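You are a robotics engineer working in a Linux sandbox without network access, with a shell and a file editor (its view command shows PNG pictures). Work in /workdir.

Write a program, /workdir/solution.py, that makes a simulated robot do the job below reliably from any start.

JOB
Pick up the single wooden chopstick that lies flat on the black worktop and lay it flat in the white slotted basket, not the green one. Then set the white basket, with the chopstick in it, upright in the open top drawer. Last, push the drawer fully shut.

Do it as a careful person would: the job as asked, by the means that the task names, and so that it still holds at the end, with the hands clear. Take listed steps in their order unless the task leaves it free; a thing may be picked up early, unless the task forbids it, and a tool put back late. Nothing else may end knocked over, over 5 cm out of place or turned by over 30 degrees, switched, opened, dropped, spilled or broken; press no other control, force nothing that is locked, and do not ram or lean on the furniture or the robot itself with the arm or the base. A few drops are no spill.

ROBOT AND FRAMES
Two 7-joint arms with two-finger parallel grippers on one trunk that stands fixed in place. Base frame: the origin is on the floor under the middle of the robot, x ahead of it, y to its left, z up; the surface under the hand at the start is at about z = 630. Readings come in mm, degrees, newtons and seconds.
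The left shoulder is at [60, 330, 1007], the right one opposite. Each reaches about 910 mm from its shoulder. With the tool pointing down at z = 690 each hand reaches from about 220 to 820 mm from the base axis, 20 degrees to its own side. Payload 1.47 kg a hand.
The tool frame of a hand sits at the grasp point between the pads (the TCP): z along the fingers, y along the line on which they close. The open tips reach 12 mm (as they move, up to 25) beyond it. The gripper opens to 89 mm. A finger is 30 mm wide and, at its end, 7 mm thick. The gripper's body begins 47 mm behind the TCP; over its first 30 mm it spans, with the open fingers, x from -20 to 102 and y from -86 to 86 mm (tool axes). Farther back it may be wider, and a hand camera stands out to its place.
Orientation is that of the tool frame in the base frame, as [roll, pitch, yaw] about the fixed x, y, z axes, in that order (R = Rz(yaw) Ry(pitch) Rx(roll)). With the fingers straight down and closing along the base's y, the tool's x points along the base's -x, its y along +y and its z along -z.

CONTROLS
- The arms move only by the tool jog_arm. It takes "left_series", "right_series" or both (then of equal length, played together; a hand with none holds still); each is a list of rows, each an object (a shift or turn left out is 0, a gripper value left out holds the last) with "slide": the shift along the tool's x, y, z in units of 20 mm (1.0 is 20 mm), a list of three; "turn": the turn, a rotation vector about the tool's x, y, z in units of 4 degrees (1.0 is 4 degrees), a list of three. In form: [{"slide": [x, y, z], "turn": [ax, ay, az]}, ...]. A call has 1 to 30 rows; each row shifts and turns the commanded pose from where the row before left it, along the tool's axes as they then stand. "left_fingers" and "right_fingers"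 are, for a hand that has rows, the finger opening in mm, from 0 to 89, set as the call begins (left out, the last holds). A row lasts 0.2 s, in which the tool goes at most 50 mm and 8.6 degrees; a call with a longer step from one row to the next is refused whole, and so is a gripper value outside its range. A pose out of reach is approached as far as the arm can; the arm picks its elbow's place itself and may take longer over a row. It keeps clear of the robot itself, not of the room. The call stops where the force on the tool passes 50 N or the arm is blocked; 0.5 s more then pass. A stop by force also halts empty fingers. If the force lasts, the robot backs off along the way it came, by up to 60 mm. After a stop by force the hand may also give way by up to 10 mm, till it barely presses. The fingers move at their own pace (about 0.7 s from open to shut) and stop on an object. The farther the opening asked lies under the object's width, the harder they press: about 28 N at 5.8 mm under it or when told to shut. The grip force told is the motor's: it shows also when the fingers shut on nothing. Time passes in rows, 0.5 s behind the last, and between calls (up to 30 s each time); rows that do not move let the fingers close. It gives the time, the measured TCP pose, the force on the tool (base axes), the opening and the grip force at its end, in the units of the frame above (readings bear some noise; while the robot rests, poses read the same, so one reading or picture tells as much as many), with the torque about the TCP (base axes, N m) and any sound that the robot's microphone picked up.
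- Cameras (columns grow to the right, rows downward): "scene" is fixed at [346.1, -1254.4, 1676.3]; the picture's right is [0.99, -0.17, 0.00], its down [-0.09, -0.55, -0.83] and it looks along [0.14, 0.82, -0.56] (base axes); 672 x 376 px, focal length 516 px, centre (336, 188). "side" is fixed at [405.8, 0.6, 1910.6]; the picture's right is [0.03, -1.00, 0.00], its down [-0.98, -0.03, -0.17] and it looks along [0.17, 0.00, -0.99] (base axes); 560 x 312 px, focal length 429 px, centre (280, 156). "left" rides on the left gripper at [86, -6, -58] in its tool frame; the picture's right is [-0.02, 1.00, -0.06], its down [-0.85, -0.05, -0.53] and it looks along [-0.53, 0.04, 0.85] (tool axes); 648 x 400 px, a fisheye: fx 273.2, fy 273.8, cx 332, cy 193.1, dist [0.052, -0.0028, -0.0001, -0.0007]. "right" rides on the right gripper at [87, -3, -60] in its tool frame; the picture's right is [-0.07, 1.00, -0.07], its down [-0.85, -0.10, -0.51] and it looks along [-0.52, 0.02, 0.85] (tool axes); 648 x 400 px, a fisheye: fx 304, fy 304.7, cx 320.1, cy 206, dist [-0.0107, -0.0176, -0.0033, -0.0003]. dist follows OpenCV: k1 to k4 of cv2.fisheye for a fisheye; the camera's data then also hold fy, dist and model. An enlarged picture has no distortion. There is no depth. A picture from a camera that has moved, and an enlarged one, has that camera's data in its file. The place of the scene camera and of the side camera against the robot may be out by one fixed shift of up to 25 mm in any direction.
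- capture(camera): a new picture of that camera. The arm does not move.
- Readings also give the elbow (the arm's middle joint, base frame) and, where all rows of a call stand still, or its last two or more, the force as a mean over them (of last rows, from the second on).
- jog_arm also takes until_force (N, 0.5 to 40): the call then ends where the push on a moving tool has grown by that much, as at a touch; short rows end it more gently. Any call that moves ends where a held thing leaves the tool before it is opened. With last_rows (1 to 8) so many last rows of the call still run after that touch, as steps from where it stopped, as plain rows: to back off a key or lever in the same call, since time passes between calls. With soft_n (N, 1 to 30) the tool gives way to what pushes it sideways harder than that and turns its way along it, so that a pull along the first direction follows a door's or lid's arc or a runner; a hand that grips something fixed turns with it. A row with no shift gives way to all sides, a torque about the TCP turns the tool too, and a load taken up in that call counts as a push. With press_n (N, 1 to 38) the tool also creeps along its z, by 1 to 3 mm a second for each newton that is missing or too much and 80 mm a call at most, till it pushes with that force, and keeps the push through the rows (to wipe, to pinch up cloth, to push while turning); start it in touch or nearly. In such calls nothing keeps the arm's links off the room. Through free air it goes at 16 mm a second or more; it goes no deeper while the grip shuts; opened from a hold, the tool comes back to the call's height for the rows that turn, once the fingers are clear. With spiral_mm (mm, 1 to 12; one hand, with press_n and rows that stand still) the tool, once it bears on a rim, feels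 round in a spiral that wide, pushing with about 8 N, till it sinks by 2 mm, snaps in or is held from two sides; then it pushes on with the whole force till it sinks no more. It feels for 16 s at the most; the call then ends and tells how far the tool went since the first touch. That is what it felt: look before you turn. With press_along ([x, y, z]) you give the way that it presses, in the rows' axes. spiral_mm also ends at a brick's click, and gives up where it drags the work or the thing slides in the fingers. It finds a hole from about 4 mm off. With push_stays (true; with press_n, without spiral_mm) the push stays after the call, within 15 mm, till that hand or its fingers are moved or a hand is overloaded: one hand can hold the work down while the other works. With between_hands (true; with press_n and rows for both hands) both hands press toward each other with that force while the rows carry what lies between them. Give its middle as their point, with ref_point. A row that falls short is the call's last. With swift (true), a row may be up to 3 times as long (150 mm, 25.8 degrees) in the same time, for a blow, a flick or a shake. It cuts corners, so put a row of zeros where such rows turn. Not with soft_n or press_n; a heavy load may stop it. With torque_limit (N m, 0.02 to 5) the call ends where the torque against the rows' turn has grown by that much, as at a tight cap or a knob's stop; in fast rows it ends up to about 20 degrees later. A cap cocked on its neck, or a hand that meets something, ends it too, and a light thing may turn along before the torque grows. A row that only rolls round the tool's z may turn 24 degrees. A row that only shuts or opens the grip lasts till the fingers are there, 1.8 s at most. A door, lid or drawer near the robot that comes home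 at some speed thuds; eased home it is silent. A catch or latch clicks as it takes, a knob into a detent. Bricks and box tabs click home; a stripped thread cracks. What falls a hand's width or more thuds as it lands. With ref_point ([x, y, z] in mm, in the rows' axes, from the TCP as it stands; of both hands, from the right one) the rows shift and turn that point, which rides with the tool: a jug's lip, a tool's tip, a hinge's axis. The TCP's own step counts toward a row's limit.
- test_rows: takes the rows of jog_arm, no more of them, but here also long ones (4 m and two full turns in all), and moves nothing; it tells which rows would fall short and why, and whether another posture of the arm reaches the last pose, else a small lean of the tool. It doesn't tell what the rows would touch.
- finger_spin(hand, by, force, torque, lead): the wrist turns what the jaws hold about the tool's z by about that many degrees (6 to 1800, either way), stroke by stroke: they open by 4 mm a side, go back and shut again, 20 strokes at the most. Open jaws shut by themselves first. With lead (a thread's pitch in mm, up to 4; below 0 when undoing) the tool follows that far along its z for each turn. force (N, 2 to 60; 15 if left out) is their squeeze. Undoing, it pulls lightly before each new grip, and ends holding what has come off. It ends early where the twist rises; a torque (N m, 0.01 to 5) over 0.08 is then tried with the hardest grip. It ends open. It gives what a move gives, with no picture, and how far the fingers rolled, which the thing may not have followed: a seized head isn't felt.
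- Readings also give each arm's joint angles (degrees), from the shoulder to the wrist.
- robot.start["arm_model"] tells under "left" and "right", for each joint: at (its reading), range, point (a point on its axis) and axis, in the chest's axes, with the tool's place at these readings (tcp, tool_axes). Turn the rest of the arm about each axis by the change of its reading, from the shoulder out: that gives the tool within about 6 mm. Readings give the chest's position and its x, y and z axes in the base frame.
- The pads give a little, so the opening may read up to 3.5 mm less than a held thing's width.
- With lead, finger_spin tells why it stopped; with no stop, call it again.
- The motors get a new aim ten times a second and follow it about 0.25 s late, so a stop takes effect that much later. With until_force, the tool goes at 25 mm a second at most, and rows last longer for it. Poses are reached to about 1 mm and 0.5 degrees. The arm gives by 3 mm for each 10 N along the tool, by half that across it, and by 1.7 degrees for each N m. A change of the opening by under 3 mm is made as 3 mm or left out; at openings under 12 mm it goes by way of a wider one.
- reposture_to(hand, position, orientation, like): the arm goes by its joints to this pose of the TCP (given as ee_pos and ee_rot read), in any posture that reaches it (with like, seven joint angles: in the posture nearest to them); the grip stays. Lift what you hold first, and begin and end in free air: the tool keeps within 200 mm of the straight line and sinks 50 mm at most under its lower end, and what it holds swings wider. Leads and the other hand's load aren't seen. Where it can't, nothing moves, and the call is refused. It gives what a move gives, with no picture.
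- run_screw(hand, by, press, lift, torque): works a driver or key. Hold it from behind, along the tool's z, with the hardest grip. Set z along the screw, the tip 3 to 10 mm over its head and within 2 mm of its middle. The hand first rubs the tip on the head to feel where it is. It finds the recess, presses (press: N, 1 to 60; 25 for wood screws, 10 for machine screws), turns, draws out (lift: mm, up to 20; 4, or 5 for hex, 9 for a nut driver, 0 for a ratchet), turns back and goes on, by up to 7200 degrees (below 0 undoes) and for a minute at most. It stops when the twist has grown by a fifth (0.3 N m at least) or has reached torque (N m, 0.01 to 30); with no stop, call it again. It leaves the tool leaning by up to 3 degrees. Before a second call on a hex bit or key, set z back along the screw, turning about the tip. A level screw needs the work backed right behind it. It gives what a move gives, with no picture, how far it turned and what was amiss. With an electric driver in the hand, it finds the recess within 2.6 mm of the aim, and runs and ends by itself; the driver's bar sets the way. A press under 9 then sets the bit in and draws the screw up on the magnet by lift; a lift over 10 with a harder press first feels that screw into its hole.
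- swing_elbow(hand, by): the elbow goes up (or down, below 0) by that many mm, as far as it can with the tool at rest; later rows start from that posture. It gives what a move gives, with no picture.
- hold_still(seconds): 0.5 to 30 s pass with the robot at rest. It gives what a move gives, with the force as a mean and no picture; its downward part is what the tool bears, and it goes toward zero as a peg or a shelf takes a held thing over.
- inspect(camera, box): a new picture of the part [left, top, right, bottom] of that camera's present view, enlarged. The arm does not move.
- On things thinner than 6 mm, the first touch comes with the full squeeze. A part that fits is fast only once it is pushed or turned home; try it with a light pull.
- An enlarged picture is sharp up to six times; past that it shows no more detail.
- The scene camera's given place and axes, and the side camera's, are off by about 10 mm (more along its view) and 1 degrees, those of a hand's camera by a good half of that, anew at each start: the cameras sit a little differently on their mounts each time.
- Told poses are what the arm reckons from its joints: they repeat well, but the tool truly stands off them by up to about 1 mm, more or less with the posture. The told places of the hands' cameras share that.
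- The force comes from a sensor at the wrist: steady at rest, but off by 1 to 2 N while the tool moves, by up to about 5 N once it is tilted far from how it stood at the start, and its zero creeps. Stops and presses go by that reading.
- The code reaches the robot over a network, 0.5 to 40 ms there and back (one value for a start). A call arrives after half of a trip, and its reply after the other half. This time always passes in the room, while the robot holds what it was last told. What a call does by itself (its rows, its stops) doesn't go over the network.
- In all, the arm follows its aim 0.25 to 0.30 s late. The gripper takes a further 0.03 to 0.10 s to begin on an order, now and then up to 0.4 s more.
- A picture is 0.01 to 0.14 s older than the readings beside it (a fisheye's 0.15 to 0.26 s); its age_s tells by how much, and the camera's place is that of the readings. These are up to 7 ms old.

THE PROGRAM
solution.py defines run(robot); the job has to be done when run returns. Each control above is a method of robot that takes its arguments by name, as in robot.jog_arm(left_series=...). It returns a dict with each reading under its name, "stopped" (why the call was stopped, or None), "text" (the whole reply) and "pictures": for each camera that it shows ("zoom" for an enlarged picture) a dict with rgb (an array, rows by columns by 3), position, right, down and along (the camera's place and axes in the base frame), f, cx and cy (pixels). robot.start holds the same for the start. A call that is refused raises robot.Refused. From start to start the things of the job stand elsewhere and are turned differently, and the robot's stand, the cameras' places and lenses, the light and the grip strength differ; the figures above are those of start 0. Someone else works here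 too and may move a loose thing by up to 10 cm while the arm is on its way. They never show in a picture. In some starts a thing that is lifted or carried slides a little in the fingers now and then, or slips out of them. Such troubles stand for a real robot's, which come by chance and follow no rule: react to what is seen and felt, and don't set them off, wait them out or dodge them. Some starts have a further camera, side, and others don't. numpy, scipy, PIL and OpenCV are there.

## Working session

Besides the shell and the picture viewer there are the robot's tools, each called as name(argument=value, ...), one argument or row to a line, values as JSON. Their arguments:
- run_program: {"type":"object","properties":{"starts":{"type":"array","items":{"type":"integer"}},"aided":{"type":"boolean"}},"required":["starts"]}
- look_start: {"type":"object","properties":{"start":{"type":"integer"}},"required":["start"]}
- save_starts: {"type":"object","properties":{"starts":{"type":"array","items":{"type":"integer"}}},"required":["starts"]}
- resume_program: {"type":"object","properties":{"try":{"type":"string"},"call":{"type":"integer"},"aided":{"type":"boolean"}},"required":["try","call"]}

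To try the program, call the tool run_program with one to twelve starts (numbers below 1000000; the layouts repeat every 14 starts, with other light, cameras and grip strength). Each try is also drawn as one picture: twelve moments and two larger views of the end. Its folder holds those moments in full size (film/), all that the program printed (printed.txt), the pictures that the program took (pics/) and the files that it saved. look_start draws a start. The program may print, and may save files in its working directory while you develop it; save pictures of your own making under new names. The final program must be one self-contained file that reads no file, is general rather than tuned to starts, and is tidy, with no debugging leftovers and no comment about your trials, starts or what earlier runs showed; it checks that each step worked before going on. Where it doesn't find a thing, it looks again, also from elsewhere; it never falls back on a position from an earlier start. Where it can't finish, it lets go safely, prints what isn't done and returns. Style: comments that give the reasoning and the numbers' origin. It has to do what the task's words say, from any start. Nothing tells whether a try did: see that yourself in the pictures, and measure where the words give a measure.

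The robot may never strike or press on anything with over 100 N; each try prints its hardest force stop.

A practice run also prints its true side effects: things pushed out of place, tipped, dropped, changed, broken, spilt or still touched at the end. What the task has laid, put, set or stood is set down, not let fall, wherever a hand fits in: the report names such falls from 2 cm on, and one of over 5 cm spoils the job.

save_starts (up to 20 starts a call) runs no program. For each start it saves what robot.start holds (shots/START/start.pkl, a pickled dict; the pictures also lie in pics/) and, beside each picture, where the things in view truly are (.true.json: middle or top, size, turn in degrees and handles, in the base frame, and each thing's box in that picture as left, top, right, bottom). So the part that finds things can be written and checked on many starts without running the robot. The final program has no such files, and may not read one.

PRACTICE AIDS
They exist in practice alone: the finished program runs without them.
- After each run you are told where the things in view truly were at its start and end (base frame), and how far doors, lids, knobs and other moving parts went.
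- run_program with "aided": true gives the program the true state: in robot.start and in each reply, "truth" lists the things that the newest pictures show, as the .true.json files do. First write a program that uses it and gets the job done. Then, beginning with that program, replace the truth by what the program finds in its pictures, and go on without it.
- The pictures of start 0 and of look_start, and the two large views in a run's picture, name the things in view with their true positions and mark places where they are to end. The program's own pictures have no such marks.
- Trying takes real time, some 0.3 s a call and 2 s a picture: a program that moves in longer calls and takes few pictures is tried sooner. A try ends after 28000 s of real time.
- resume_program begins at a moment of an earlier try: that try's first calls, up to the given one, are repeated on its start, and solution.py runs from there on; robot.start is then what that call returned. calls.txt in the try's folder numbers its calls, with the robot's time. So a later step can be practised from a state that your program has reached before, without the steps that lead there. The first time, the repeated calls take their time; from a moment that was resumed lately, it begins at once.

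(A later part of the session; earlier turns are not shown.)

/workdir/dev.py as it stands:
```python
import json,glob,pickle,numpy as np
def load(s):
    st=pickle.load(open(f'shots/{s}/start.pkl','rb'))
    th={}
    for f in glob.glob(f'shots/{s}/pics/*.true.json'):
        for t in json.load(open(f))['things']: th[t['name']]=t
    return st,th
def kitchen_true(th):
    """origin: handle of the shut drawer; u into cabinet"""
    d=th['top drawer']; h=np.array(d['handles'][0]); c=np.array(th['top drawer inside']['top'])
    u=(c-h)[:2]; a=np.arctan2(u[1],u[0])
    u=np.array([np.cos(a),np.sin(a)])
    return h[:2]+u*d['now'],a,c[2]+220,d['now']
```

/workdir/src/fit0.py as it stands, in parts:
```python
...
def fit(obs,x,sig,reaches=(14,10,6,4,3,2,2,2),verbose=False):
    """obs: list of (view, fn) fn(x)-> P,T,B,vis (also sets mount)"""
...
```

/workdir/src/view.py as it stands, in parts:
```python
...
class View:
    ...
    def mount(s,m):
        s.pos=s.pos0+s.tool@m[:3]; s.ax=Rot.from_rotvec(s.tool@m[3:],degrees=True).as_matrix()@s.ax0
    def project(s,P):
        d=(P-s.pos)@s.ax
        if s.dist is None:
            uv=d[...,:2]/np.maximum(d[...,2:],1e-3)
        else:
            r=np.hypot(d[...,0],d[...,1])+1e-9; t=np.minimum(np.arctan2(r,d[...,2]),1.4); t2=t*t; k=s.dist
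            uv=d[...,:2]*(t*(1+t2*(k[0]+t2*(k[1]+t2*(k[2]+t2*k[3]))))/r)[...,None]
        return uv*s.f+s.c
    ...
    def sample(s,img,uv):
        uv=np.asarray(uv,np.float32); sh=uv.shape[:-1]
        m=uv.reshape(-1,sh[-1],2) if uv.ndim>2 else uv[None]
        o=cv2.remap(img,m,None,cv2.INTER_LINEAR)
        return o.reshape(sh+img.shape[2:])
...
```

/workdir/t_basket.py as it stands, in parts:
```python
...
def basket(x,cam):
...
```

```bash
cd /workdir; cat > t_cal.py <<'E'
import sys; sys.path.insert(0,'src')
from fit0 import *; import pickle,glob,time
from dev import *
from t_basket import basket
np.set_printoptions(precision=1,suppress=True,linewidth=200)
def finger_edges(o,tip=12.):
    P=[];T=[]
    for s in(1,-1):
        y=s*o/2
        for z in np.linspace(1,13,6): P.append([14.8,y+s*7,tip-z]);T.append([0,0,1])
        for d in (2.5,4,5.5): P.append([14.8,y+s*d,tip-0.3]);T.append([0,1,0])
        for x in np.linspace(-11,11,9): P.append([x,y,tip-0.3]);T.append([1,0,0])
        for z in np.linspace(4,32,10): P.append([-14.8,y,tip-z]);T.append([0,0,1])
    return np.array(P),np.array(T,float)
def tp(r,h): return np.array(r[h+'_ee_pos']),Rot.from_euler('xyz',r[h+'_ee_rot'],degrees=True).as_matrix()
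def calib(views):
    def score(G):
        tot=0
        for v,p,R,o in views:
            if not hasattr(v,'gx'):
                g=np.log(cv2.GaussianBlur(v.rgb.astype(np.float32).mean(2),(0,0),1.0)+10); v.gx=np.dstack(np.gradient(g)[::-1])
            P,T=finger_edges(o); v.mount(np.zeros(6))
            uv=v.project((P[None]-G[:,None])@R.T+p); t=v.project((P+T)@R.T+p)-v.project(P@R.T+p); n=t[:,::-1]*[-1,1]; n/=np.linalg.norm(n,axis=1)[:,None]
            g=v.sample(v.gx,uv); a=np.abs((g*n).sum(-1)); b=np.abs((g*n[:,::-1]*[-1,1]).sum(-1))
            tot=tot+np.tanh(np.maximum(a-b,0)/0.1).mean(1)
        return tot/len(views)
    c=np.zeros(3)
    for half,step in((15,1.),(1.5,0.25)):
        a=np.arange(-half,half+1e-6,step); G=np.stack(np.meshgrid(a,a,a),-1).reshape(-1,3)+c
        sc=score(G); c=G[sc.argmax()]
        if half>10: second=sc[np.linalg.norm(G-c,axis=1)>5].max()
    return c,sc.max(),second
if __name__=='__main__':
  out={}
  for d in sorted(glob.glob('runs/004_*'),key=lambda d:int(d.split('start')[1])):
    s=int(d.split('start')[1]); st,th=load(s); S=pickle.load(open(d+'/probe.pkl','rb'))
    for h,keys in(('left',['Lcal']),('right',['Rcal'])):
        vs=[(st['pictures'][h],st)]+[(S[k]['pic'],S[k]['r']) for k in keys]
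        vs=[(View(p,tp(r,h)[1]),*tp(r,h),r[h+'_opening']) for p,r in vs]
        c0,s0,_=calib(vs[:1]); c,sc,sec=calib(vs); out[s,h]=c
        print(s,h,c0,round(s0,2),'|',c,round(sc,2),round(sec,2),end=' ')
        if h=='left':
            for k in('slot0','slot1'):
                t=[t for t in S[k]['truth'] if t['name']=='white basket']
                if not t: continue
                t=t[0]; v=View(S[k]['pic'],tp(S[k]['r'],h)[1]); v.mount(np.r_[c,0,0,0])
                x0=[*t['top'][:2],t['top'][2]-3.5,t['yaw'],278,106.5,25,46.7,262,88,18,20.4,7.5,66.5,1.5]
                y,dbg,sd=fit([(v,lambda x:basket(x,v.pos))],x0,[10,10,10,5]+[0]*11,(6,4,3,2,2))
                print(k,(y-x0)[:4],end=' ')
        print()
  pickle.dump(out,open('cal004.pkl','wb'))
E
time python3 t_cal.py
```

```text
0 left [-0.2 -3.5 -7.5] 0.77 | [-0.5 -3.5 -8.2] 0.72 0.49 slot0 [-0.5  1.5  2.  -0.3] slot1 [-0.3  0.7  2.2 -0.2] 
0 right [ 0.5 -5.  -1.8] 0.76 | [ 0.5 -4.8 -1.5] 0.68 0.44 
1 left [-6.5  9.   4.5] 0.6 | [-6.5  9.   4.8] 0.69 0.43 slot0 [-0.9 -1.8  0.  -0.4] slot1 [ 0.8 -1.1  0.7 -0.6] 
1 right [-0.2  5.5  9.2] 0.51 | [-12.    0.2  16.5] 0.8 0.46 
2 left [-3.   4.5 -4.2] 0.64 | [-3.2  4.5 -4. ] 0.67 0.4 slot0 [-1.  -1.   1.1  0.4] slot1 [-0.8  0.7 -0.   0.3] 
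2 right [-3.8 -4.5 -6. ] 0.82 | [-3.8 -4.2 -6. ] 0.84 0.5 
3 left [-1. -6. -7.] 0.84 | [-1.  -6.  -7.2] 0.74 0.43 slot0 [-2.1 -0.7  0.6 -0.2] slot1 [-3.  -0.6  0.2  0. ] 
3 right [ 2.8 -1.   5.8] 0.72 | [ 2.8 -1.   6. ] 0.8 0.5 
5 left [-0.5  5.2  1.2] 0.54 | [-0.5  5.2  1.5] 0.59 0.36 slot0 [-0.6 -0.4  2.2  0.8] slot1 [-0.6 -1.4  0.3  0.6] 
5 right [ 0.8 -5.  -2.8] 0.62 | [ 0.8 -5.  -2.5] 0.6 0.4 
6 left [ 4.5  0.5 -9. ] 0.82 | [ 4.5  0.5 -9. ] 0.68 0.48 slot0 [-2.  -0.7 -0.4 -0.2] slot1 [-1.6  0.3  0.5 -0.5] 
6 right [ 2.2  0.  -9.5] 0.65 | [ 2.2  0.  -9.5] 0.71 0.44 
7 left [ 1.2 -2.5  4.2] 0.59 | [ 1.  -2.8  4.2] 0.59 0.37 slot0 [0.7 0.6 2.1 0.7] slot1 [1.6 0.5 2.  0.7] 
7 right [ 1.2 -1.   5.2] 0.72 | [ 1.2 -1.2  6. ] 0.75 0.47 
8 left [ 0.   0.8 -4.5] 0.87 | [ 0.   1.  -4.5] 0.77 0.46 slot0 [-3.7 -0.9  1.6  0.2] slot1 [-2.7 -0.   0.1  0.2] 
8 right [ -5.   -2.8 -10.5] 0.75 | [ -5.2  -3.  -10.2] 0.72 0.44 
9 left [-4.8 -1.2  1.5] 0.59 | [-4.5 -1.   2.2] 0.61 0.49 slot0 [ 3.1 -1.1  1.4  0.7] slot1 [ 0.3  0.5 -0.   1. ] 
9 right [-2.  -1.2  0.8] 0.6 | [-2.  -1.5  0.5] 0.7 0.45 
10 left [ 3.  -3.5 -3. ] 0.62 | [ 3.2 -3.5 -3. ] 0.7 0.52 Traceback (most recent call last):
  File "/workdir/t_cal.py", line 48, in <module>
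    y,dbg,sd=fit([(v,lambda x:basket(x,v.pos))],x0,[10,10,10,5]+[0]*11,(6,4,3,2,2))
             ~~~^^^^^^^^^^^^^^^^^^^^^^^^^^^^^^^^^^^^^^^^^^^^^^^^^^^^^^^^^^^^^^^^^^^
  File "/workdir/src/fit0.py", line 28, in fit
    J=np.vstack(Js);e=np.hstack(es);w0=np.hstack(ws); d=np.zeros(len(free))
    return _nx.concatenate(arrs, 0, dtype=dtype, casting=casting)
           ~~~~~~~~~~~~~~~^^^^^^^^^^^^^^^^^^^^^^^^^^^^^^^^^^^^^^^
ValueError: need at least one array to concatenate

real	0m11.930s
user	0m11.074s
sys	0m1.198s
```

```bash
cd /workdir; ls; ls src runs viz | head -120; cat dev.py; cat src/core.py
```

```text
dev.py
mm.py
mont.py
pics
runs
shots
solution.py
src
start0
summ.py
t_basket.py
t_cal.py
t_f.py
viz
runs:
002_start0
003_start4
004_start0
004_start1
004_start10
004_start11
004_start12
004_start2
004_start3
004_start5
004_start6
004_start7
004_start8
004_start9

src:
core.py
fit0.py
view.py

viz:
a.png
left_a.png
right_a.png
scene_a.png
scene_b.png
side_a.png
import json,glob,pickle,numpy as np
def load(s):
    st=pickle.load(open(f'shots/{s}/start.pkl','rb'))
    th={}
    for f in glob.glob(f'shots/{s}/pics/*.true.json'):
        for t in json.load(open(f))['things']: th[t['name']]=t
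    return st,th
def kitchen_true(th):
    """origin: handle of the shut drawer; u into cabinet"""
    d=th['top drawer']; h=np.array(d['handles'][0]); c=np.array(th['top drawer inside']['top'])
    u=(c-h)[:2]; a=np.arctan2(u[1],u[0])
    u=np.array([np.cos(a),np.sin(a)])
    return h[:2]+u*d['now'],a,c[2]+220,d['now']
import numpy as np, pickle, time, os, cv2
from scipy.spatial.transform import Rotation as Rot
np.set_printoptions(precision=1,suppress=True,linewidth=200)
def rot(axis,deg): return Rot.from_euler(axis,deg,degrees=True).as_matrix()
def tool_axes(yaw,pitch=0,roll=0):
    """yaw: heading of tool -x (where camera looks)"""
    return rot('z',yaw)@np.diag([-1.,1,-1])@rot('x',roll)@rot('y',pitch)
class Kin:
    def __init__(s,start,h):
        m=start['arm_model'][h]; C=np.array(start['chest axes']).T; o=np.array(start['chest position'])
        s.q0=np.array(m['at']); s.lim=np.array(m['range'])
        s.pt=np.array(m['point'])@C.T+o; ax=np.array(m['axis'])@C.T; s.ax=ax/np.linalg.norm(ax,axis=1)[:,None]
        s.tcp=C@m['tcp']+o; s.R=C@np.array(m['tool_axes']).T
        s.K=np.array([np.cross(np.eye(3),a) for a in s.ax]); s.K2=s.K@s.K
    def fk(s,q):
        q=np.atleast_2d(q); n=len(q); d=np.radians(q-s.q0)
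        R=np.tile(np.eye(3),(n,1,1)); t=np.zeros((n,3)); P=np.empty((n,7,3)); A=np.empty((n,7,3))
        for i in range(7):
            P[:,i]=R@s.pt[i]+t; A[:,i]=R@s.ax[i]
            R=R@(np.eye(3)+np.sin(d[:,i])[:,None,None]*s.K[i]+(1-np.cos(d[:,i]))[:,None,None]*s.K2[i])
            t=P[:,i]-R@s.pt[i]
        return R@s.tcp+t,R@s.R,P,A
    def ik(s,p,R,q,it=30):
        q=np.array(np.atleast_2d(q),float); p=np.atleast_2d(p); R=np.reshape(R,(-1,3,3))
        for k in range(it):
            pc,Rc,P,A=s.fk(q)
            e=np.hstack([p-pc,250*Rot.from_matrix(R@Rc.transpose(0,2,1)).as_rotvec()])
            J=np.concatenate([np.cross(A,pc[:,None]-P),250*A],2).transpose(0,2,1)
            Ji=J.transpose(0,2,1)@np.linalg.inv(J@J.transpose(0,2,1)+100*np.eye(6))
            z=np.zeros_like(q); z[:,2]=-0.2*np.radians(q[:,2])*(k<it-6)
            dq=z+(Ji@(e-(J@z[...,None])[...,0])[...,None])[...,0]
            dq*=np.minimum(1,0.3/(np.abs(dq).max(1)+1e-9))[:,None]
            q=q+np.degrees(dq); q[:,3]=np.maximum(q[:,3],26)
        pc,Rc,P,A=s.fk(q)
        err=np.linalg.norm(np.hstack([p-pc,250*Rot.from_matrix(R@Rc.transpose(0,2,1)).as_rotvec()]),axis=1)
        return q,err
def pose(r,h): return np.array(r[h+'_ee_pos']), Rot.from_euler('xyz',r[h+'_ee_rot'],degrees=True).as_matrix()
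def rows(p0,R0,p1,R1,step=40,ang=7):
    rv=Rot.from_matrix(R0.T@R1).as_rotvec()
    n=max(1,int(np.ceil(max(np.linalg.norm(p1-p0)/step,np.degrees(np.linalg.norm(rv))/ang))))
    out=[]
    for i in range(n):
        R=R0@Rot.from_rotvec(rv*i/n).as_matrix()
        out.append({'slide':[float(x) for x in R.T@(p1-p0)/n/20],'turn':[float(x) for x in np.degrees(rv)/n/4]})
    return out
class B:
    def __init__(s,robot):
        s.robot=robot; s.r=robot.start; s.kin={h:Kin(robot.start,h) for h in('left','right')}; s.S={}
        s.T={t['name']:t for t in robot.start.get('truth',[])}
    def note(s,r,h,tag=''):
        s.r=r
        ex={k:v for k,v in r.items() if not any(k.startswith(a) for a in('left_','right_','chest','pictures','text','truth','time')) and v is not None and 'allow a turn' not in k}
        print(tag,h,'t',r['time'],r[h+'_ee_pos'],r[h+'_ee_rot'],'F',r[h+'_force'],'M',r[h+'_moment'],'o',r[h+'_opening'],r[h+'_finger_force'],'q',r[h+'_joint angles'],ex)
    def go(s,h,p,R=None,step=40,fingers=None,tag='',**k):
        p0,R0=pose(s.r,h); R=R0 if R is None else R
        rr=rows(p0,R0,np.array(p,float),R,step)
        for i in range(0,len(rr),30):
            a={h+'_series':rr[i:i+30]}
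            if fingers is not None: a[h+'_fingers']=fingers
            r=s.robot.jog_arm(**a,**k); s.note(r,h,tag)
            if r['stopped']: break
        return r
    def by(s,h,d,**k): return s.go(h,pose(s.r,h)[0]+d,**k)
    def grip(s,h,o,n=4):
        r=s.robot.jog_arm(**{h+'_series':[{}]*n,h+'_fingers':o}); s.note(r,h,'grip'); return r
    def fly(s,h,p,R):
        k=s.kin[h]; q,e=k.ik(p,R,s.r[h+'_joint angles'],50); q=q[0]; q[6]=(q[6]+180)%360-180
        print('ik',q,e)
        try:
            r=s.robot.reposture_to(hand=h,position=[float(x) for x in p],orientation=[float(x) for x in Rot.from_matrix(R).as_euler('xyz',degrees=True)],like=[float(x) for x in q])
            s.note(r,h,'fly'); print('   fk err',k.fk(r[h+'_joint angles'])[0][0]-r[h+'_ee_pos'])
        except s.robot.Refused as ex: print('refused',ex)
    def pic(s,name,cam,box=None):
        r=s.robot.capture(camera=cam) if box is None else s.robot.inspect(camera=cam,box=[int(b) for b in box])
        p=list(r['pictures'].values())[0]; s.S[name]=dict(pic=p,r={k:v for k,v in s.r.items() if k!='pictures'},truth=r.get('truth'),cam=cam)
        cv2.imwrite(f'my_{name}.png',p['rgb'][:,:,::-1]); pickle.dump(s.S,open('probe.pkl','wb')); return p
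    def zoomat(s,name,cam,P,half):
        c=s.robot.start['pictures'][cam]; d=np.array(P)-c['position']; z=d@c['along']
        x=c['cx']+c['f']*(d@c['right'])/z; y=c['cy']+c['f']*(d@c['down'])/z; w=half*c['f']/z
        H,W=c['rgb'].shape[:2]
        return s.pic(name,cam,[max(0,x-w),max(0,y-w),min(W,x+w),min(H,y+w)])
```

```bash
cd /workdir; cat src/view.py; cat src/fit0.py; cat t_basket.py; cat t_cal.py; cat solution.py | tail -80
```

```text
import numpy as np, cv2
from scipy.spatial.transform import Rotation as Rot
class View:
    def __init__(s,pic,tool=None):
        s.rgb=pic['rgb']; s.pos0=np.array(pic['position'],float)
        ax=np.array([pic['right'],pic['down'],pic['along']],float).T
        s.ax0=Rot.from_matrix(ax).as_matrix()
        s.f=np.array([pic['f'],pic.get('fy',pic['f'])]); s.c=np.array([pic['cx'],pic['cy']])
        s.dist=np.array(pic['dist']) if pic.get('model')=='fisheye' else None
        s.tool=np.eye(3) if tool is None else tool
        s.pos,s.ax=s.pos0,s.ax0
        s.grey=cv2.GaussianBlur(np.sqrt(s.rgb.astype(np.float32).mean(2)+4),(0,0),0.7)
    def mount(s,m):
        s.pos=s.pos0+s.tool@m[:3]; s.ax=Rot.from_rotvec(s.tool@m[3:],degrees=True).as_matrix()@s.ax0
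    def project(s,P):
        d=(P-s.pos)@s.ax
        if s.dist is None:
            uv=d[...,:2]/np.maximum(d[...,2:],1e-3)
        else:
            r=np.hypot(d[...,0],d[...,1])+1e-9; t=np.minimum(np.arctan2(r,d[...,2]),1.4); t2=t*t; k=s.dist
            uv=d[...,:2]*(t*(1+t2*(k[0]+t2*(k[1]+t2*(k[2]+t2*k[3]))))/r)[...,None]
        return uv*s.f+s.c
    def rays(s,uv):
        x=(np.array(uv,float)-s.c)/s.f
        if s.dist is None: d=np.concatenate([x,np.ones(x.shape[:-1]+(1,))],-1)
        else:
            r=np.linalg.norm(x,axis=-1)+1e-9; t=r.copy(); k=s.dist
            for _ in range(10):
                t2=t*t; t=r/(1+t2*(k[0]+t2*(k[1]+t2*(k[2]+t2*k[3]))))
            d=np.concatenate([x*(np.sin(t)/r)[...,None],np.cos(t)[...,None]],-1)
        d=d@s.ax.T
        return d/np.linalg.norm(d,axis=-1,keepdims=True)
    def on_plane(s,uv,z):
        d=s.rays(uv); return s.pos+d*((z-s.pos[2])/d[...,2])[...,None]
    def sample(s,img,uv):
        uv=np.asarray(uv,np.float32); sh=uv.shape[:-1]
        m=uv.reshape(-1,sh[-1],2) if uv.ndim>2 else uv[None]
        o=cv2.remap(img,m,None,cv2.INTER_LINEAR)
        return o.reshape(sh+img.shape[2:])
def rz(a):
    c,s=np.cos(np.radians(a)),np.sin(np.radians(a)); return np.array([[c,-s,0],[s,c,0],[0,0,1.]])
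def rectify(v,o,yaw,xr,yr,res=1,img=None):
    X,Y=np.meshgrid(np.arange(*xr,res),np.arange(*yr,res))
    P=np.stack([X,Y,0*X],-1)@rz(yaw).T+o
    return v.sample(v.rgb if img is None else img,v.project(P))
def grid(im,xr,yr,res,step=20):
    im=im.copy()
    for x in range(int(np.ceil(xr[0]/step))*step,int(xr[1]),step):
        u=int((x-xr[0])/res); o=im.copy(); cv2.line(o,(u,0),(u,im.shape[0]),(255,255,0),1); im=cv2.addWeighted(im,.7,o,.3,0); cv2.putText(im,str(x),(u-10,10),0,0.33,(255,255,0))
    for y in range(int(np.ceil(yr[0]/step))*step,int(yr[1]),step):
        u=int((y-yr[0])/res); o=im.copy(); cv2.line(o,(0,u),(im.shape[1],u),(255,255,0),1); im=cv2.addWeighted(im,.7,o,.3,0); cv2.putText(im,str(y),(0,u+3),0,0.33,(255,255,0))
    return im
from view import *
def steps(v,uv,n,sign,reach):
    s=np.arange(-reach-1,reach+1.01,0.5)
    prof=v.sample(v.lin,uv[:,None]+n[:,None]*s[None,:,None])
    g=(prof[:,2:]-prof[:,:-2]); g=np.where(sign[:,None]==0,np.abs(g),g*sign[:,None])
    w=g*np.exp(-0.5*(s[1:-1]/reach)**2)
    i=np.clip(w.argmax(1),1,g.shape[1]-2); k=np.arange(len(g))
    a,b,c=g[k,i-1],g[k,i],g[k,i+1]
    off=s[1:-1][i]+0.5*np.clip(0.5*(a-c)/np.minimum(a-2*b+c,-1e-6),-1,1)
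    return off,b/(prof[k,i+1]+15)
def fit(obs,x,sig,reaches=(14,10,6,4,3,2,2,2),verbose=False):
    """obs: list of (view, fn) fn(x)-> P,T,B,vis (also sets mount)"""
    x=np.array(x,float); x0=x.copy(); sig=np.array(sig,float); free=np.flatnonzero(sig>0)
    for reach in reaches:
        Js=[];es=[];ws=[];dbg=[]
        for v,fn in obs:
            if not hasattr(v,'lin'): v.lin=cv2.GaussianBlur(v.rgb.astype(np.float32).mean(2),(0,0),0.7)
            P,T,Bd,vis=fn(x); uv=v.project(P); H,W=v.lin.shape
            vis=vis&(uv[:,0]>3)&(uv[:,0]<W-4)&(uv[:,1]>3)&(uv[:,1]<H-4)
            if vis.sum()==0: dbg.append(None); continue
            t=(v.project(P+T)-uv)[vis]; n=np.stack([-t[:,1],t[:,0]],1); n/=np.linalg.norm(n,axis=1)[:,None]+1e-9
            sign=np.sign(((v.project(P+Bd)-uv)[vis]*n).sum(1)); uv=uv[vis]
            off,st=steps(v,uv,n,sign,reach)
            J=np.zeros((len(uv),len(free)))
            for j,i in enumerate(free):
                y=x.copy(); y[i]+=0.01; J[:,j]=((v.project(fn(y)[0][vis])-uv)*n).sum(1)/0.01
            Js.append(J);es.append(off);ws.append(np.clip(st/0.08,0,1)**2); dbg.append((uv,n,off,st))
        J=np.vstack(Js);e=np.hstack(es);w0=np.hstack(ws); d=np.zeros(len(free))
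        for k in range(5):
            w=w0/(1+((e-J@d)/(0.25*reach))**2)
            A=J.T@(w[:,None]*J)+np.diag(sig[free]**-2.); d=np.linalg.solve(A,J.T@(w*e)-(x-x0)[free]/sig[free]**2)
        x[free]+=d
        if verbose: print(reach,np.round(x,2),np.median(np.abs(e)))
    for v,fn in obs: fn(x)
    return x,dbg,np.sqrt(np.diag(np.linalg.inv(A)))
def draw(v,d,z=1.5):
    im=cv2.resize(v.rgb[:,:,::-1],None,fx=z,fy=z,interpolation=cv2.INTER_CUBIC).copy()
    if d is not None:
      for p,n,o,s in zip(*d):
        cv2.circle(im,tuple(np.round(((p+.5)*z-.5)*16).astype(int)),16,(0,255,0) if abs(o)<0.8 and s>0.04 else (0,0,255),-1,cv2.LINE_AA,4)
    return im
def ring(L,W,r,z,n=(18,5,4)):
    a,b=L/2-r,W/2-r; P=[];N=[]
    for sx in(1,-1):
        for x in np.linspace(-1,1,n[0]): P.append([x*a,sx*W/2]); N.append([0,sx])
        for y in np.linspace(-1,1,n[1]): P.append([sx*L/2,y*b]); N.append([sx,0])
        for sy in(1,-1):
            for t in np.linspace(0,np.pi/2,n[2]+2)[1:-1]:
                P.append([sx*(a+r*np.cos(t)),sy*(b+r*np.sin(t))]); N.append([sx*np.cos(t),sy*np.sin(t)])
    P=np.array(P);N=np.array(N,float)
    return np.c_[P,np.full(len(P),z)],np.c_[N,np.zeros(len(P))]
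import sys; sys.path.insert(0,'src')
from fit0 import *; import pickle
np.set_printoptions(precision=2,suppress=True,linewidth=200)
def basket(x,cam):
    px,py,pz,yaw,L,W,r,H,L0,W0,r0,pitch,sw,sl,fz=x[:15]
    R=rz(yaw); o=np.array([px,py,pz]); c=(cam-o)@R
    top,N=ring(L,W,r,H); bot,_=ring(L0,W0,r0,2)
    T=np.cross([0,0,1.],N); face=(np.cross(T,top-bot)*(c-top)).sum(1)/np.linalg.norm(c-top,axis=1)/H
    P=[top,bot];Ts=[T,T];Bs=[-N,-N];vis=[face<-0.02,face>0.1]
    F=[];FT=[];FB=[]
    for i in range(-5,6):
        for s in(1,-1):
            for y in ((-24,-16,16,24) if i==0 else(-24,-12,0,12,24)): F.append([i*pitch+s*sw/2,y,fz]);FT.append([0,1,0]);FB.append([s,0,0])
            F.append([i*pitch,s*sl/2,fz]);FT.append([1,0,0]);FB.append([0,s,0])
    F=np.array(F); q=F+(c-F)*((H-fz)/(c[2]-fz))
    P.append(F);Ts.append(FT);Bs.append(FB);vis.append((abs(q[:,0])<L/2-6)&(abs(q[:,1])<W/2-6))
    return np.vstack(P)@R.T+o,np.vstack(Ts)@R.T,np.vstack(Bs)@R.T,np.hstack(vis)
if __name__=='__main__':
    S=pickle.load(open('runs/003_start4/probe.pkl','rb'))
    obs=[]
    for k in ('bz1','bz2','bz3','bz4','bz5','b3','b4','b1'):
        v=View(S[k]['pic'],Rot.from_euler('xyz',S[k]['r']['left_ee_rot'],degrees=True).as_matrix())
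        def fn(x,v=v):
            v.mount(x[15:]); return basket(x,v.pos)
        obs.append((v,fn))
    x=[693,381,840,-73, 277,104,24,48,262,90,18,20.5,7,66,3, -3,6,-9,0,0,0]
    for sx,sy in ((1,1),(1,-1),(-1,1),(-1,-1)):
        x[15:17]=4*sx,6*sy
        y,dbg,sd=fit(obs,x,[10,10,0,5]+[0]*11+[6,6,6,.6,.6,.6],(8,6,6,4,4,3,2))
        sc=np.mean(np.hstack([abs(d[2])<0.8 for d in dbg])); print(sc,y[:4],y[15:])
        if (sx,sy)==(1,1) or sc>best: best,yb=sc,y
    yb[15:]*=1
    y,dbg,sd=fit(obs,yb,[10,10,0,5]+[5]*11+[6,6,6,.6,.6,.6],(6,4,4,3,3,2,2,2),True); print(sd)
    ims=[draw(v,d,1) for (v,_),d in zip(obs,dbg)]
    ims=[cv2.copyMakeBorder(i,0,648-i.shape[0],0,0,0) for i in ims]
    cv2.imwrite('viz/a.png',np.vstack([np.hstack(ims[:3]),np.hstack(ims[3:6])]))
import sys; sys.path.insert(0,'src')
from fit0 import *; import pickle,glob,time
from dev import *
from t_basket import basket
np.set_printoptions(precision=1,suppress=True,linewidth=200)
def finger_edges(o,tip=12.):
    P=[];T=[]
    for s in(1,-1):
        y=s*o/2
        for z in np.linspace(1,13,6): P.append([14.8,y+s*7,tip-z]);T.append([0,0,1])
        for d in (2.5,4,5.5): P.append([14.8,y+s*d,tip-0.3]);T.append([0,1,0])
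        for x in np.linspace(-11,11,9): P.append([x,y,tip-0.3]);T.append([1,0,0])
        for z in np.linspace(4,32,10): P.append([-14.8,y,tip-z]);T.append([0,0,1])
    return np.array(P),np.array(T,float)
def tp(r,h): return np.array(r[h+'_ee_pos']),Rot.from_euler('xyz',r[h+'_ee_rot'],degrees=True).as_matrix()
def calib(views):
    def score(G):
        tot=0
        for v,p,R,o in views:
            if not hasattr(v,'gx'):
                g=np.log(cv2.GaussianBlur(v.rgb.astype(np.float32).mean(2),(0,0),1.0)+10); v.gx=np.dstack(np.gradient(g)[::-1])
            P,T=finger_edges(o); v.mount(np.zeros(6))
            uv=v.project((P[None]-G[:,None])@R.T+p); t=v.project((P+T)@R.T+p)-v.project(P@R.T+p); n=t[:,::-1]*[-1,1]; n/=np.linalg.norm(n,axis=1)[:,None]
            g=v.sample(v.gx,uv); a=np.abs((g*n).sum(-1)); b=np.abs((g*n[:,::-1]*[-1,1]).sum(-1))
            tot=tot+np.tanh(np.maximum(a-b,0)/0.1).mean(1)
        return tot/len(views)
    c=np.zeros(3)
    for half,step in((15,1.),(1.5,0.25)):
        a=np.arange(-half,half+1e-6,step); G=np.stack(np.meshgrid(a,a,a),-1).reshape(-1,3)+c
        sc=score(G); c=G[sc.argmax()]
        if half>10: second=sc[np.linalg.norm(G-c,axis=1)>5].max()
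    return c,sc.max(),second
if __name__=='__main__':
  out={}
  for d in sorted(glob.glob('runs/004_*'),key=lambda d:int(d.split('start')[1])):
    s=int(d.split('start')[1]); st,th=load(s); S=pickle.load(open(d+'/probe.pkl','rb'))
    for h,keys in(('left',['Lcal']),('right',['Rcal'])):
        vs=[(st['pictures'][h],st)]+[(S[k]['pic'],S[k]['r']) for k in keys]
        vs=[(View(p,tp(r,h)[1]),*tp(r,h),r[h+'_opening']) for p,r in vs]
        c0,s0,_=calib(vs[:1]); c,sc,sec=calib(vs); out[s,h]=c
        print(s,h,c0,round(s0,2),'|',c,round(sc,2),round(sec,2),end=' ')
        if h=='left':
            for k in('slot0','slot1'):
                t=[t for t in S[k]['truth'] if t['name']=='white basket']
                if not t: continue
                t=t[0]; v=View(S[k]['pic'],tp(S[k]['r'],h)[1]); v.mount(np.r_[c,0,0,0])
                x0=[*t['top'][:2],t['top'][2]-3.5,t['yaw'],278,106.5,25,46.7,262,88,18,20.4,7.5,66.5,1.5]
                y,dbg,sd=fit([(v,lambda x:basket(x,v.pos))],x0,[10,10,10,5]+[0]*11,(6,4,3,2,2))
                print(k,(y-x0)[:4],end=' ')
        print()
  pickle.dump(out,open('cal004.pkl','wb'))
            z=np.zeros_like(q); z[:,2]=-0.2*np.radians(q[:,2])*(k<it-6)
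            dq=z+(Ji@(e-(J@z[...,None])[...,0])[...,None])[...,0]
            dq*=np.minimum(1,0.3/(np.abs(dq).max(1)+1e-9))[:,None]
            q=q+np.degrees(dq); q[:,3]=np.maximum(q[:,3],26)
        pc,Rc,P,A=s.fk(q)
        err=np.linalg.norm(np.hstack([p-pc,250*Rot.from_matrix(R@Rc.transpose(0,2,1)).as_rotvec()]),axis=1)
        return q,err
def pose(r,h): return np.array(r[h+'_ee_pos']), Rot.from_euler('xyz',r[h+'_ee_rot'],degrees=True).as_matrix()
def rows(p0,R0,p1,R1,step=40,ang=7):
    rv=Rot.from_matrix(R0.T@R1).as_rotvec()
    n=max(1,int(np.ceil(max(np.linalg.norm(p1-p0)/step,np.degrees(np.linalg.norm(rv))/ang))))
    out=[]
    for i in range(n):
        R=R0@Rot.from_rotvec(rv*i/n).as_matrix()
        out.append({'slide':[float(x) for x in R.T@(p1-p0)/n/20],'turn':[float(x) for x in np.degrees(rv)/n/4]})
    return out
class B:
    def __init__(s,robot):
        s.robot=robot; s.r=robot.start; s.kin={h:Kin(robot.start,h) for h in('left','right')}; s.S={}
        s.T={t['name']:t for t in robot.start.get('truth',[])}
    def note(s,r,h,tag=''):
        s.r=r
        ex={k:v for k,v in r.items() if not any(k.startswith(a) for a in('left_','right_','chest','pictures','text','truth','time')) and v is not None and 'allow a turn' not in k}
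        print(tag,h,'t',r['time'],r[h+'_ee_pos'],r[h+'_ee_rot'],'F',r[h+'_force'],'M',r[h+'_moment'],'o',r[h+'_opening'],r[h+'_finger_force'],'q',r[h+'_joint angles'],ex)
    def go(s,h,p,R=None,step=40,fingers=None,tag='',**k):
        p0,R0=pose(s.r,h); R=R0 if R is None else R
        rr=rows(p0,R0,np.array(p,float),R,step)
        for i in range(0,len(rr),30):
            a={h+'_series':rr[i:i+30]}
            if fingers is not None: a[h+'_fingers']=fingers
            r=s.robot.jog_arm(**a,**k); s.note(r,h,tag)
            if r['stopped']: break
        return r
    def by(s,h,d,**k): return s.go(h,pose(s.r,h)[0]+d,**k)
    def grip(s,h,o,n=4):
        r=s.robot.jog_arm(**{h+'_series':[{}]*n,h+'_fingers':o}); s.note(r,h,'grip'); return r
    def fly(s,h,p,R):
        k=s.kin[h]; q,e=k.ik(p,R,s.r[h+'_joint angles'],50); q=q[0]; q[6]=(q[6]+180)%360-180
        print('ik',q,e)
        try:
            r=s.robot.reposture_to(hand=h,position=[float(x) for x in p],orientation=[float(x) for x in Rot.from_matrix(R).as_euler('xyz',degrees=True)],like=[float(x) for x in q])
            s.note(r,h,'fly'); print('   fk err',k.fk(r[h+'_joint angles'])[0][0]-r[h+'_ee_pos'])
        except s.robot.Refused as ex: print('refused',ex)
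    def pic(s,name,cam,box=None):
        r=s.robot.capture(camera=cam) if box is None else s.robot.inspect(camera=cam,box=[int(b) for b in box])
        p=list(r['pictures'].values())[0]; s.S[name]=dict(pic=p,r={k:v for k,v in s.r.items() if k!='pictures'},truth=r.get('truth'),cam=cam)
        cv2.imwrite(f'my_{name}.png',p['rgb'][:,:,::-1]); pickle.dump(s.S,open('probe.pkl','wb')); return p
    def zoomat(s,name,cam,P,half):
        c=s.robot.start['pictures'][cam]; d=np.array(P)-c['position']; z=d@c['along']
        x=c['cx']+c['f']*(d@c['right'])/z; y=c['cy']+c['f']*(d@c['down'])/z; w=half*c['f']/z
        H,W=c['rgb'].shape[:2]
        return s.pic(name,cam,[max(0,x-w),max(0,y-w),min(W,x+w),min(H,y+w)])
def run(robot):
    b=B(robot)
    d=b.T['top drawer']; hd=np.array(d['handles'][0]); c=np.array(b.T['top drawer inside']['top'])
    u=(c-hd)[:2]; a=np.degrees(np.arctan2(u[1],u[0])); K=rot('z',a); zt=c[2]+220
    o=np.array([hd[0],hd[1],zt])+K[:,0]*d['now']
    kit=lambda *p:o+K@p
    ser={}
    for h in('left','right'):
        p,R=pose(b.r,h); ser[h+'_series']=rows(p,R,p+[0,0,-20],tool_axes(0,-25))
    n=max(map(len,ser.values()))
    for k in ser: ser[k]+=[{}]*(n-len(ser[k]))
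    r=robot.jog_arm(**ser); b.note(r,'left'); b.note(r,'right')
    b.pic('Lcal','left'); b.pic('Rcal','right')
    b.fly('left',kit(-70,520,320),tool_axes(a,18)); b.pic('survey','left')
    b.fly('right',kit(-140,0,200),tool_axes(a,-15)); b.pic('R1','right'); b.pic('R1z','right',[124,0,524,400])
    b.fly('right',kit(-230,-40,180),tool_axes(a+35,10)); b.pic('R2','right')
    b.fly('right',kit(-150,60,170),tool_axes(a+5,0,-15)); b.pic('R3','right')
    b.fly('right',np.array([300,-560,1120]),tool_axes(-10))
    k=b.kin['left']
    for name in('chopstick','slotted basket'):
        t=b.T[name]; c=np.array(t['centre']); c[2]=zt
        rad=c[:2]-[60,330]; az=np.degrees(np.arctan2(rad[1],rad[0]))
        for i,(dy,pit,dist) in enumerate([(0,15,260),(50,5,230)]):
            for lean in (0,10,20,30):
                R=Rot.from_rotvec(rot('z',az)@[0,-lean,0],degrees=True).as_matrix()@tool_axes(az+dy,pit); al=R@np.array([-0.35,0,0.937]); p=c-al*dist-R@np.array([87,0,-60])
                q,e=k.ik(p,R,b.r['left_joint angles'],50)
                if e[0]<0.5 and q[0,3]>32: break
            b.fly('left',p,R); b.pic(name[:4]+str(i),'left')
```

```bash
cd /workdir; cat mm.py; python mm.py viz/a.png 3 runs/004_start0/my_R1.png runs/004_start0/my_R2.png runs/004_start0/my_R3.png runs/004_start3/my_R1.png runs/004_start3/my_R2.png runs/004_start3/my_R3.png runs/004_start9/my_R1.png runs/004_start9/my_R2.png runs/004_start9/my_R3.png; ls viz
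```

```text
import sys,cv2,numpy as np
# montage: mm.py out cols files...
out=sys.argv[1]; cols=int(sys.argv[2])
ims=[]
for f in sys.argv[3:]:
    im=cv2.imread(f)
    cv2.putText(im,'/'.join(f.split('/')[-3::2]),(5,18),0,0.55,(0,255,255),1); ims.append(im)
h=max(i.shape[0] for i in ims); w=max(i.shape[1] for i in ims)
ims=[cv2.copyMakeBorder(i,0,h-i.shape[0],0,w-i.shape[1],0) for i in ims]
while len(ims)%cols: ims.append(ims[0]*0)
cv2.imwrite(out,np.vstack([np.hstack(ims[i:i+cols]) for i in range(0,len(ims),cols)]))
a.png
left_a.png
right_a.png
scene_a.png
scene_b.png
side_a.png
```

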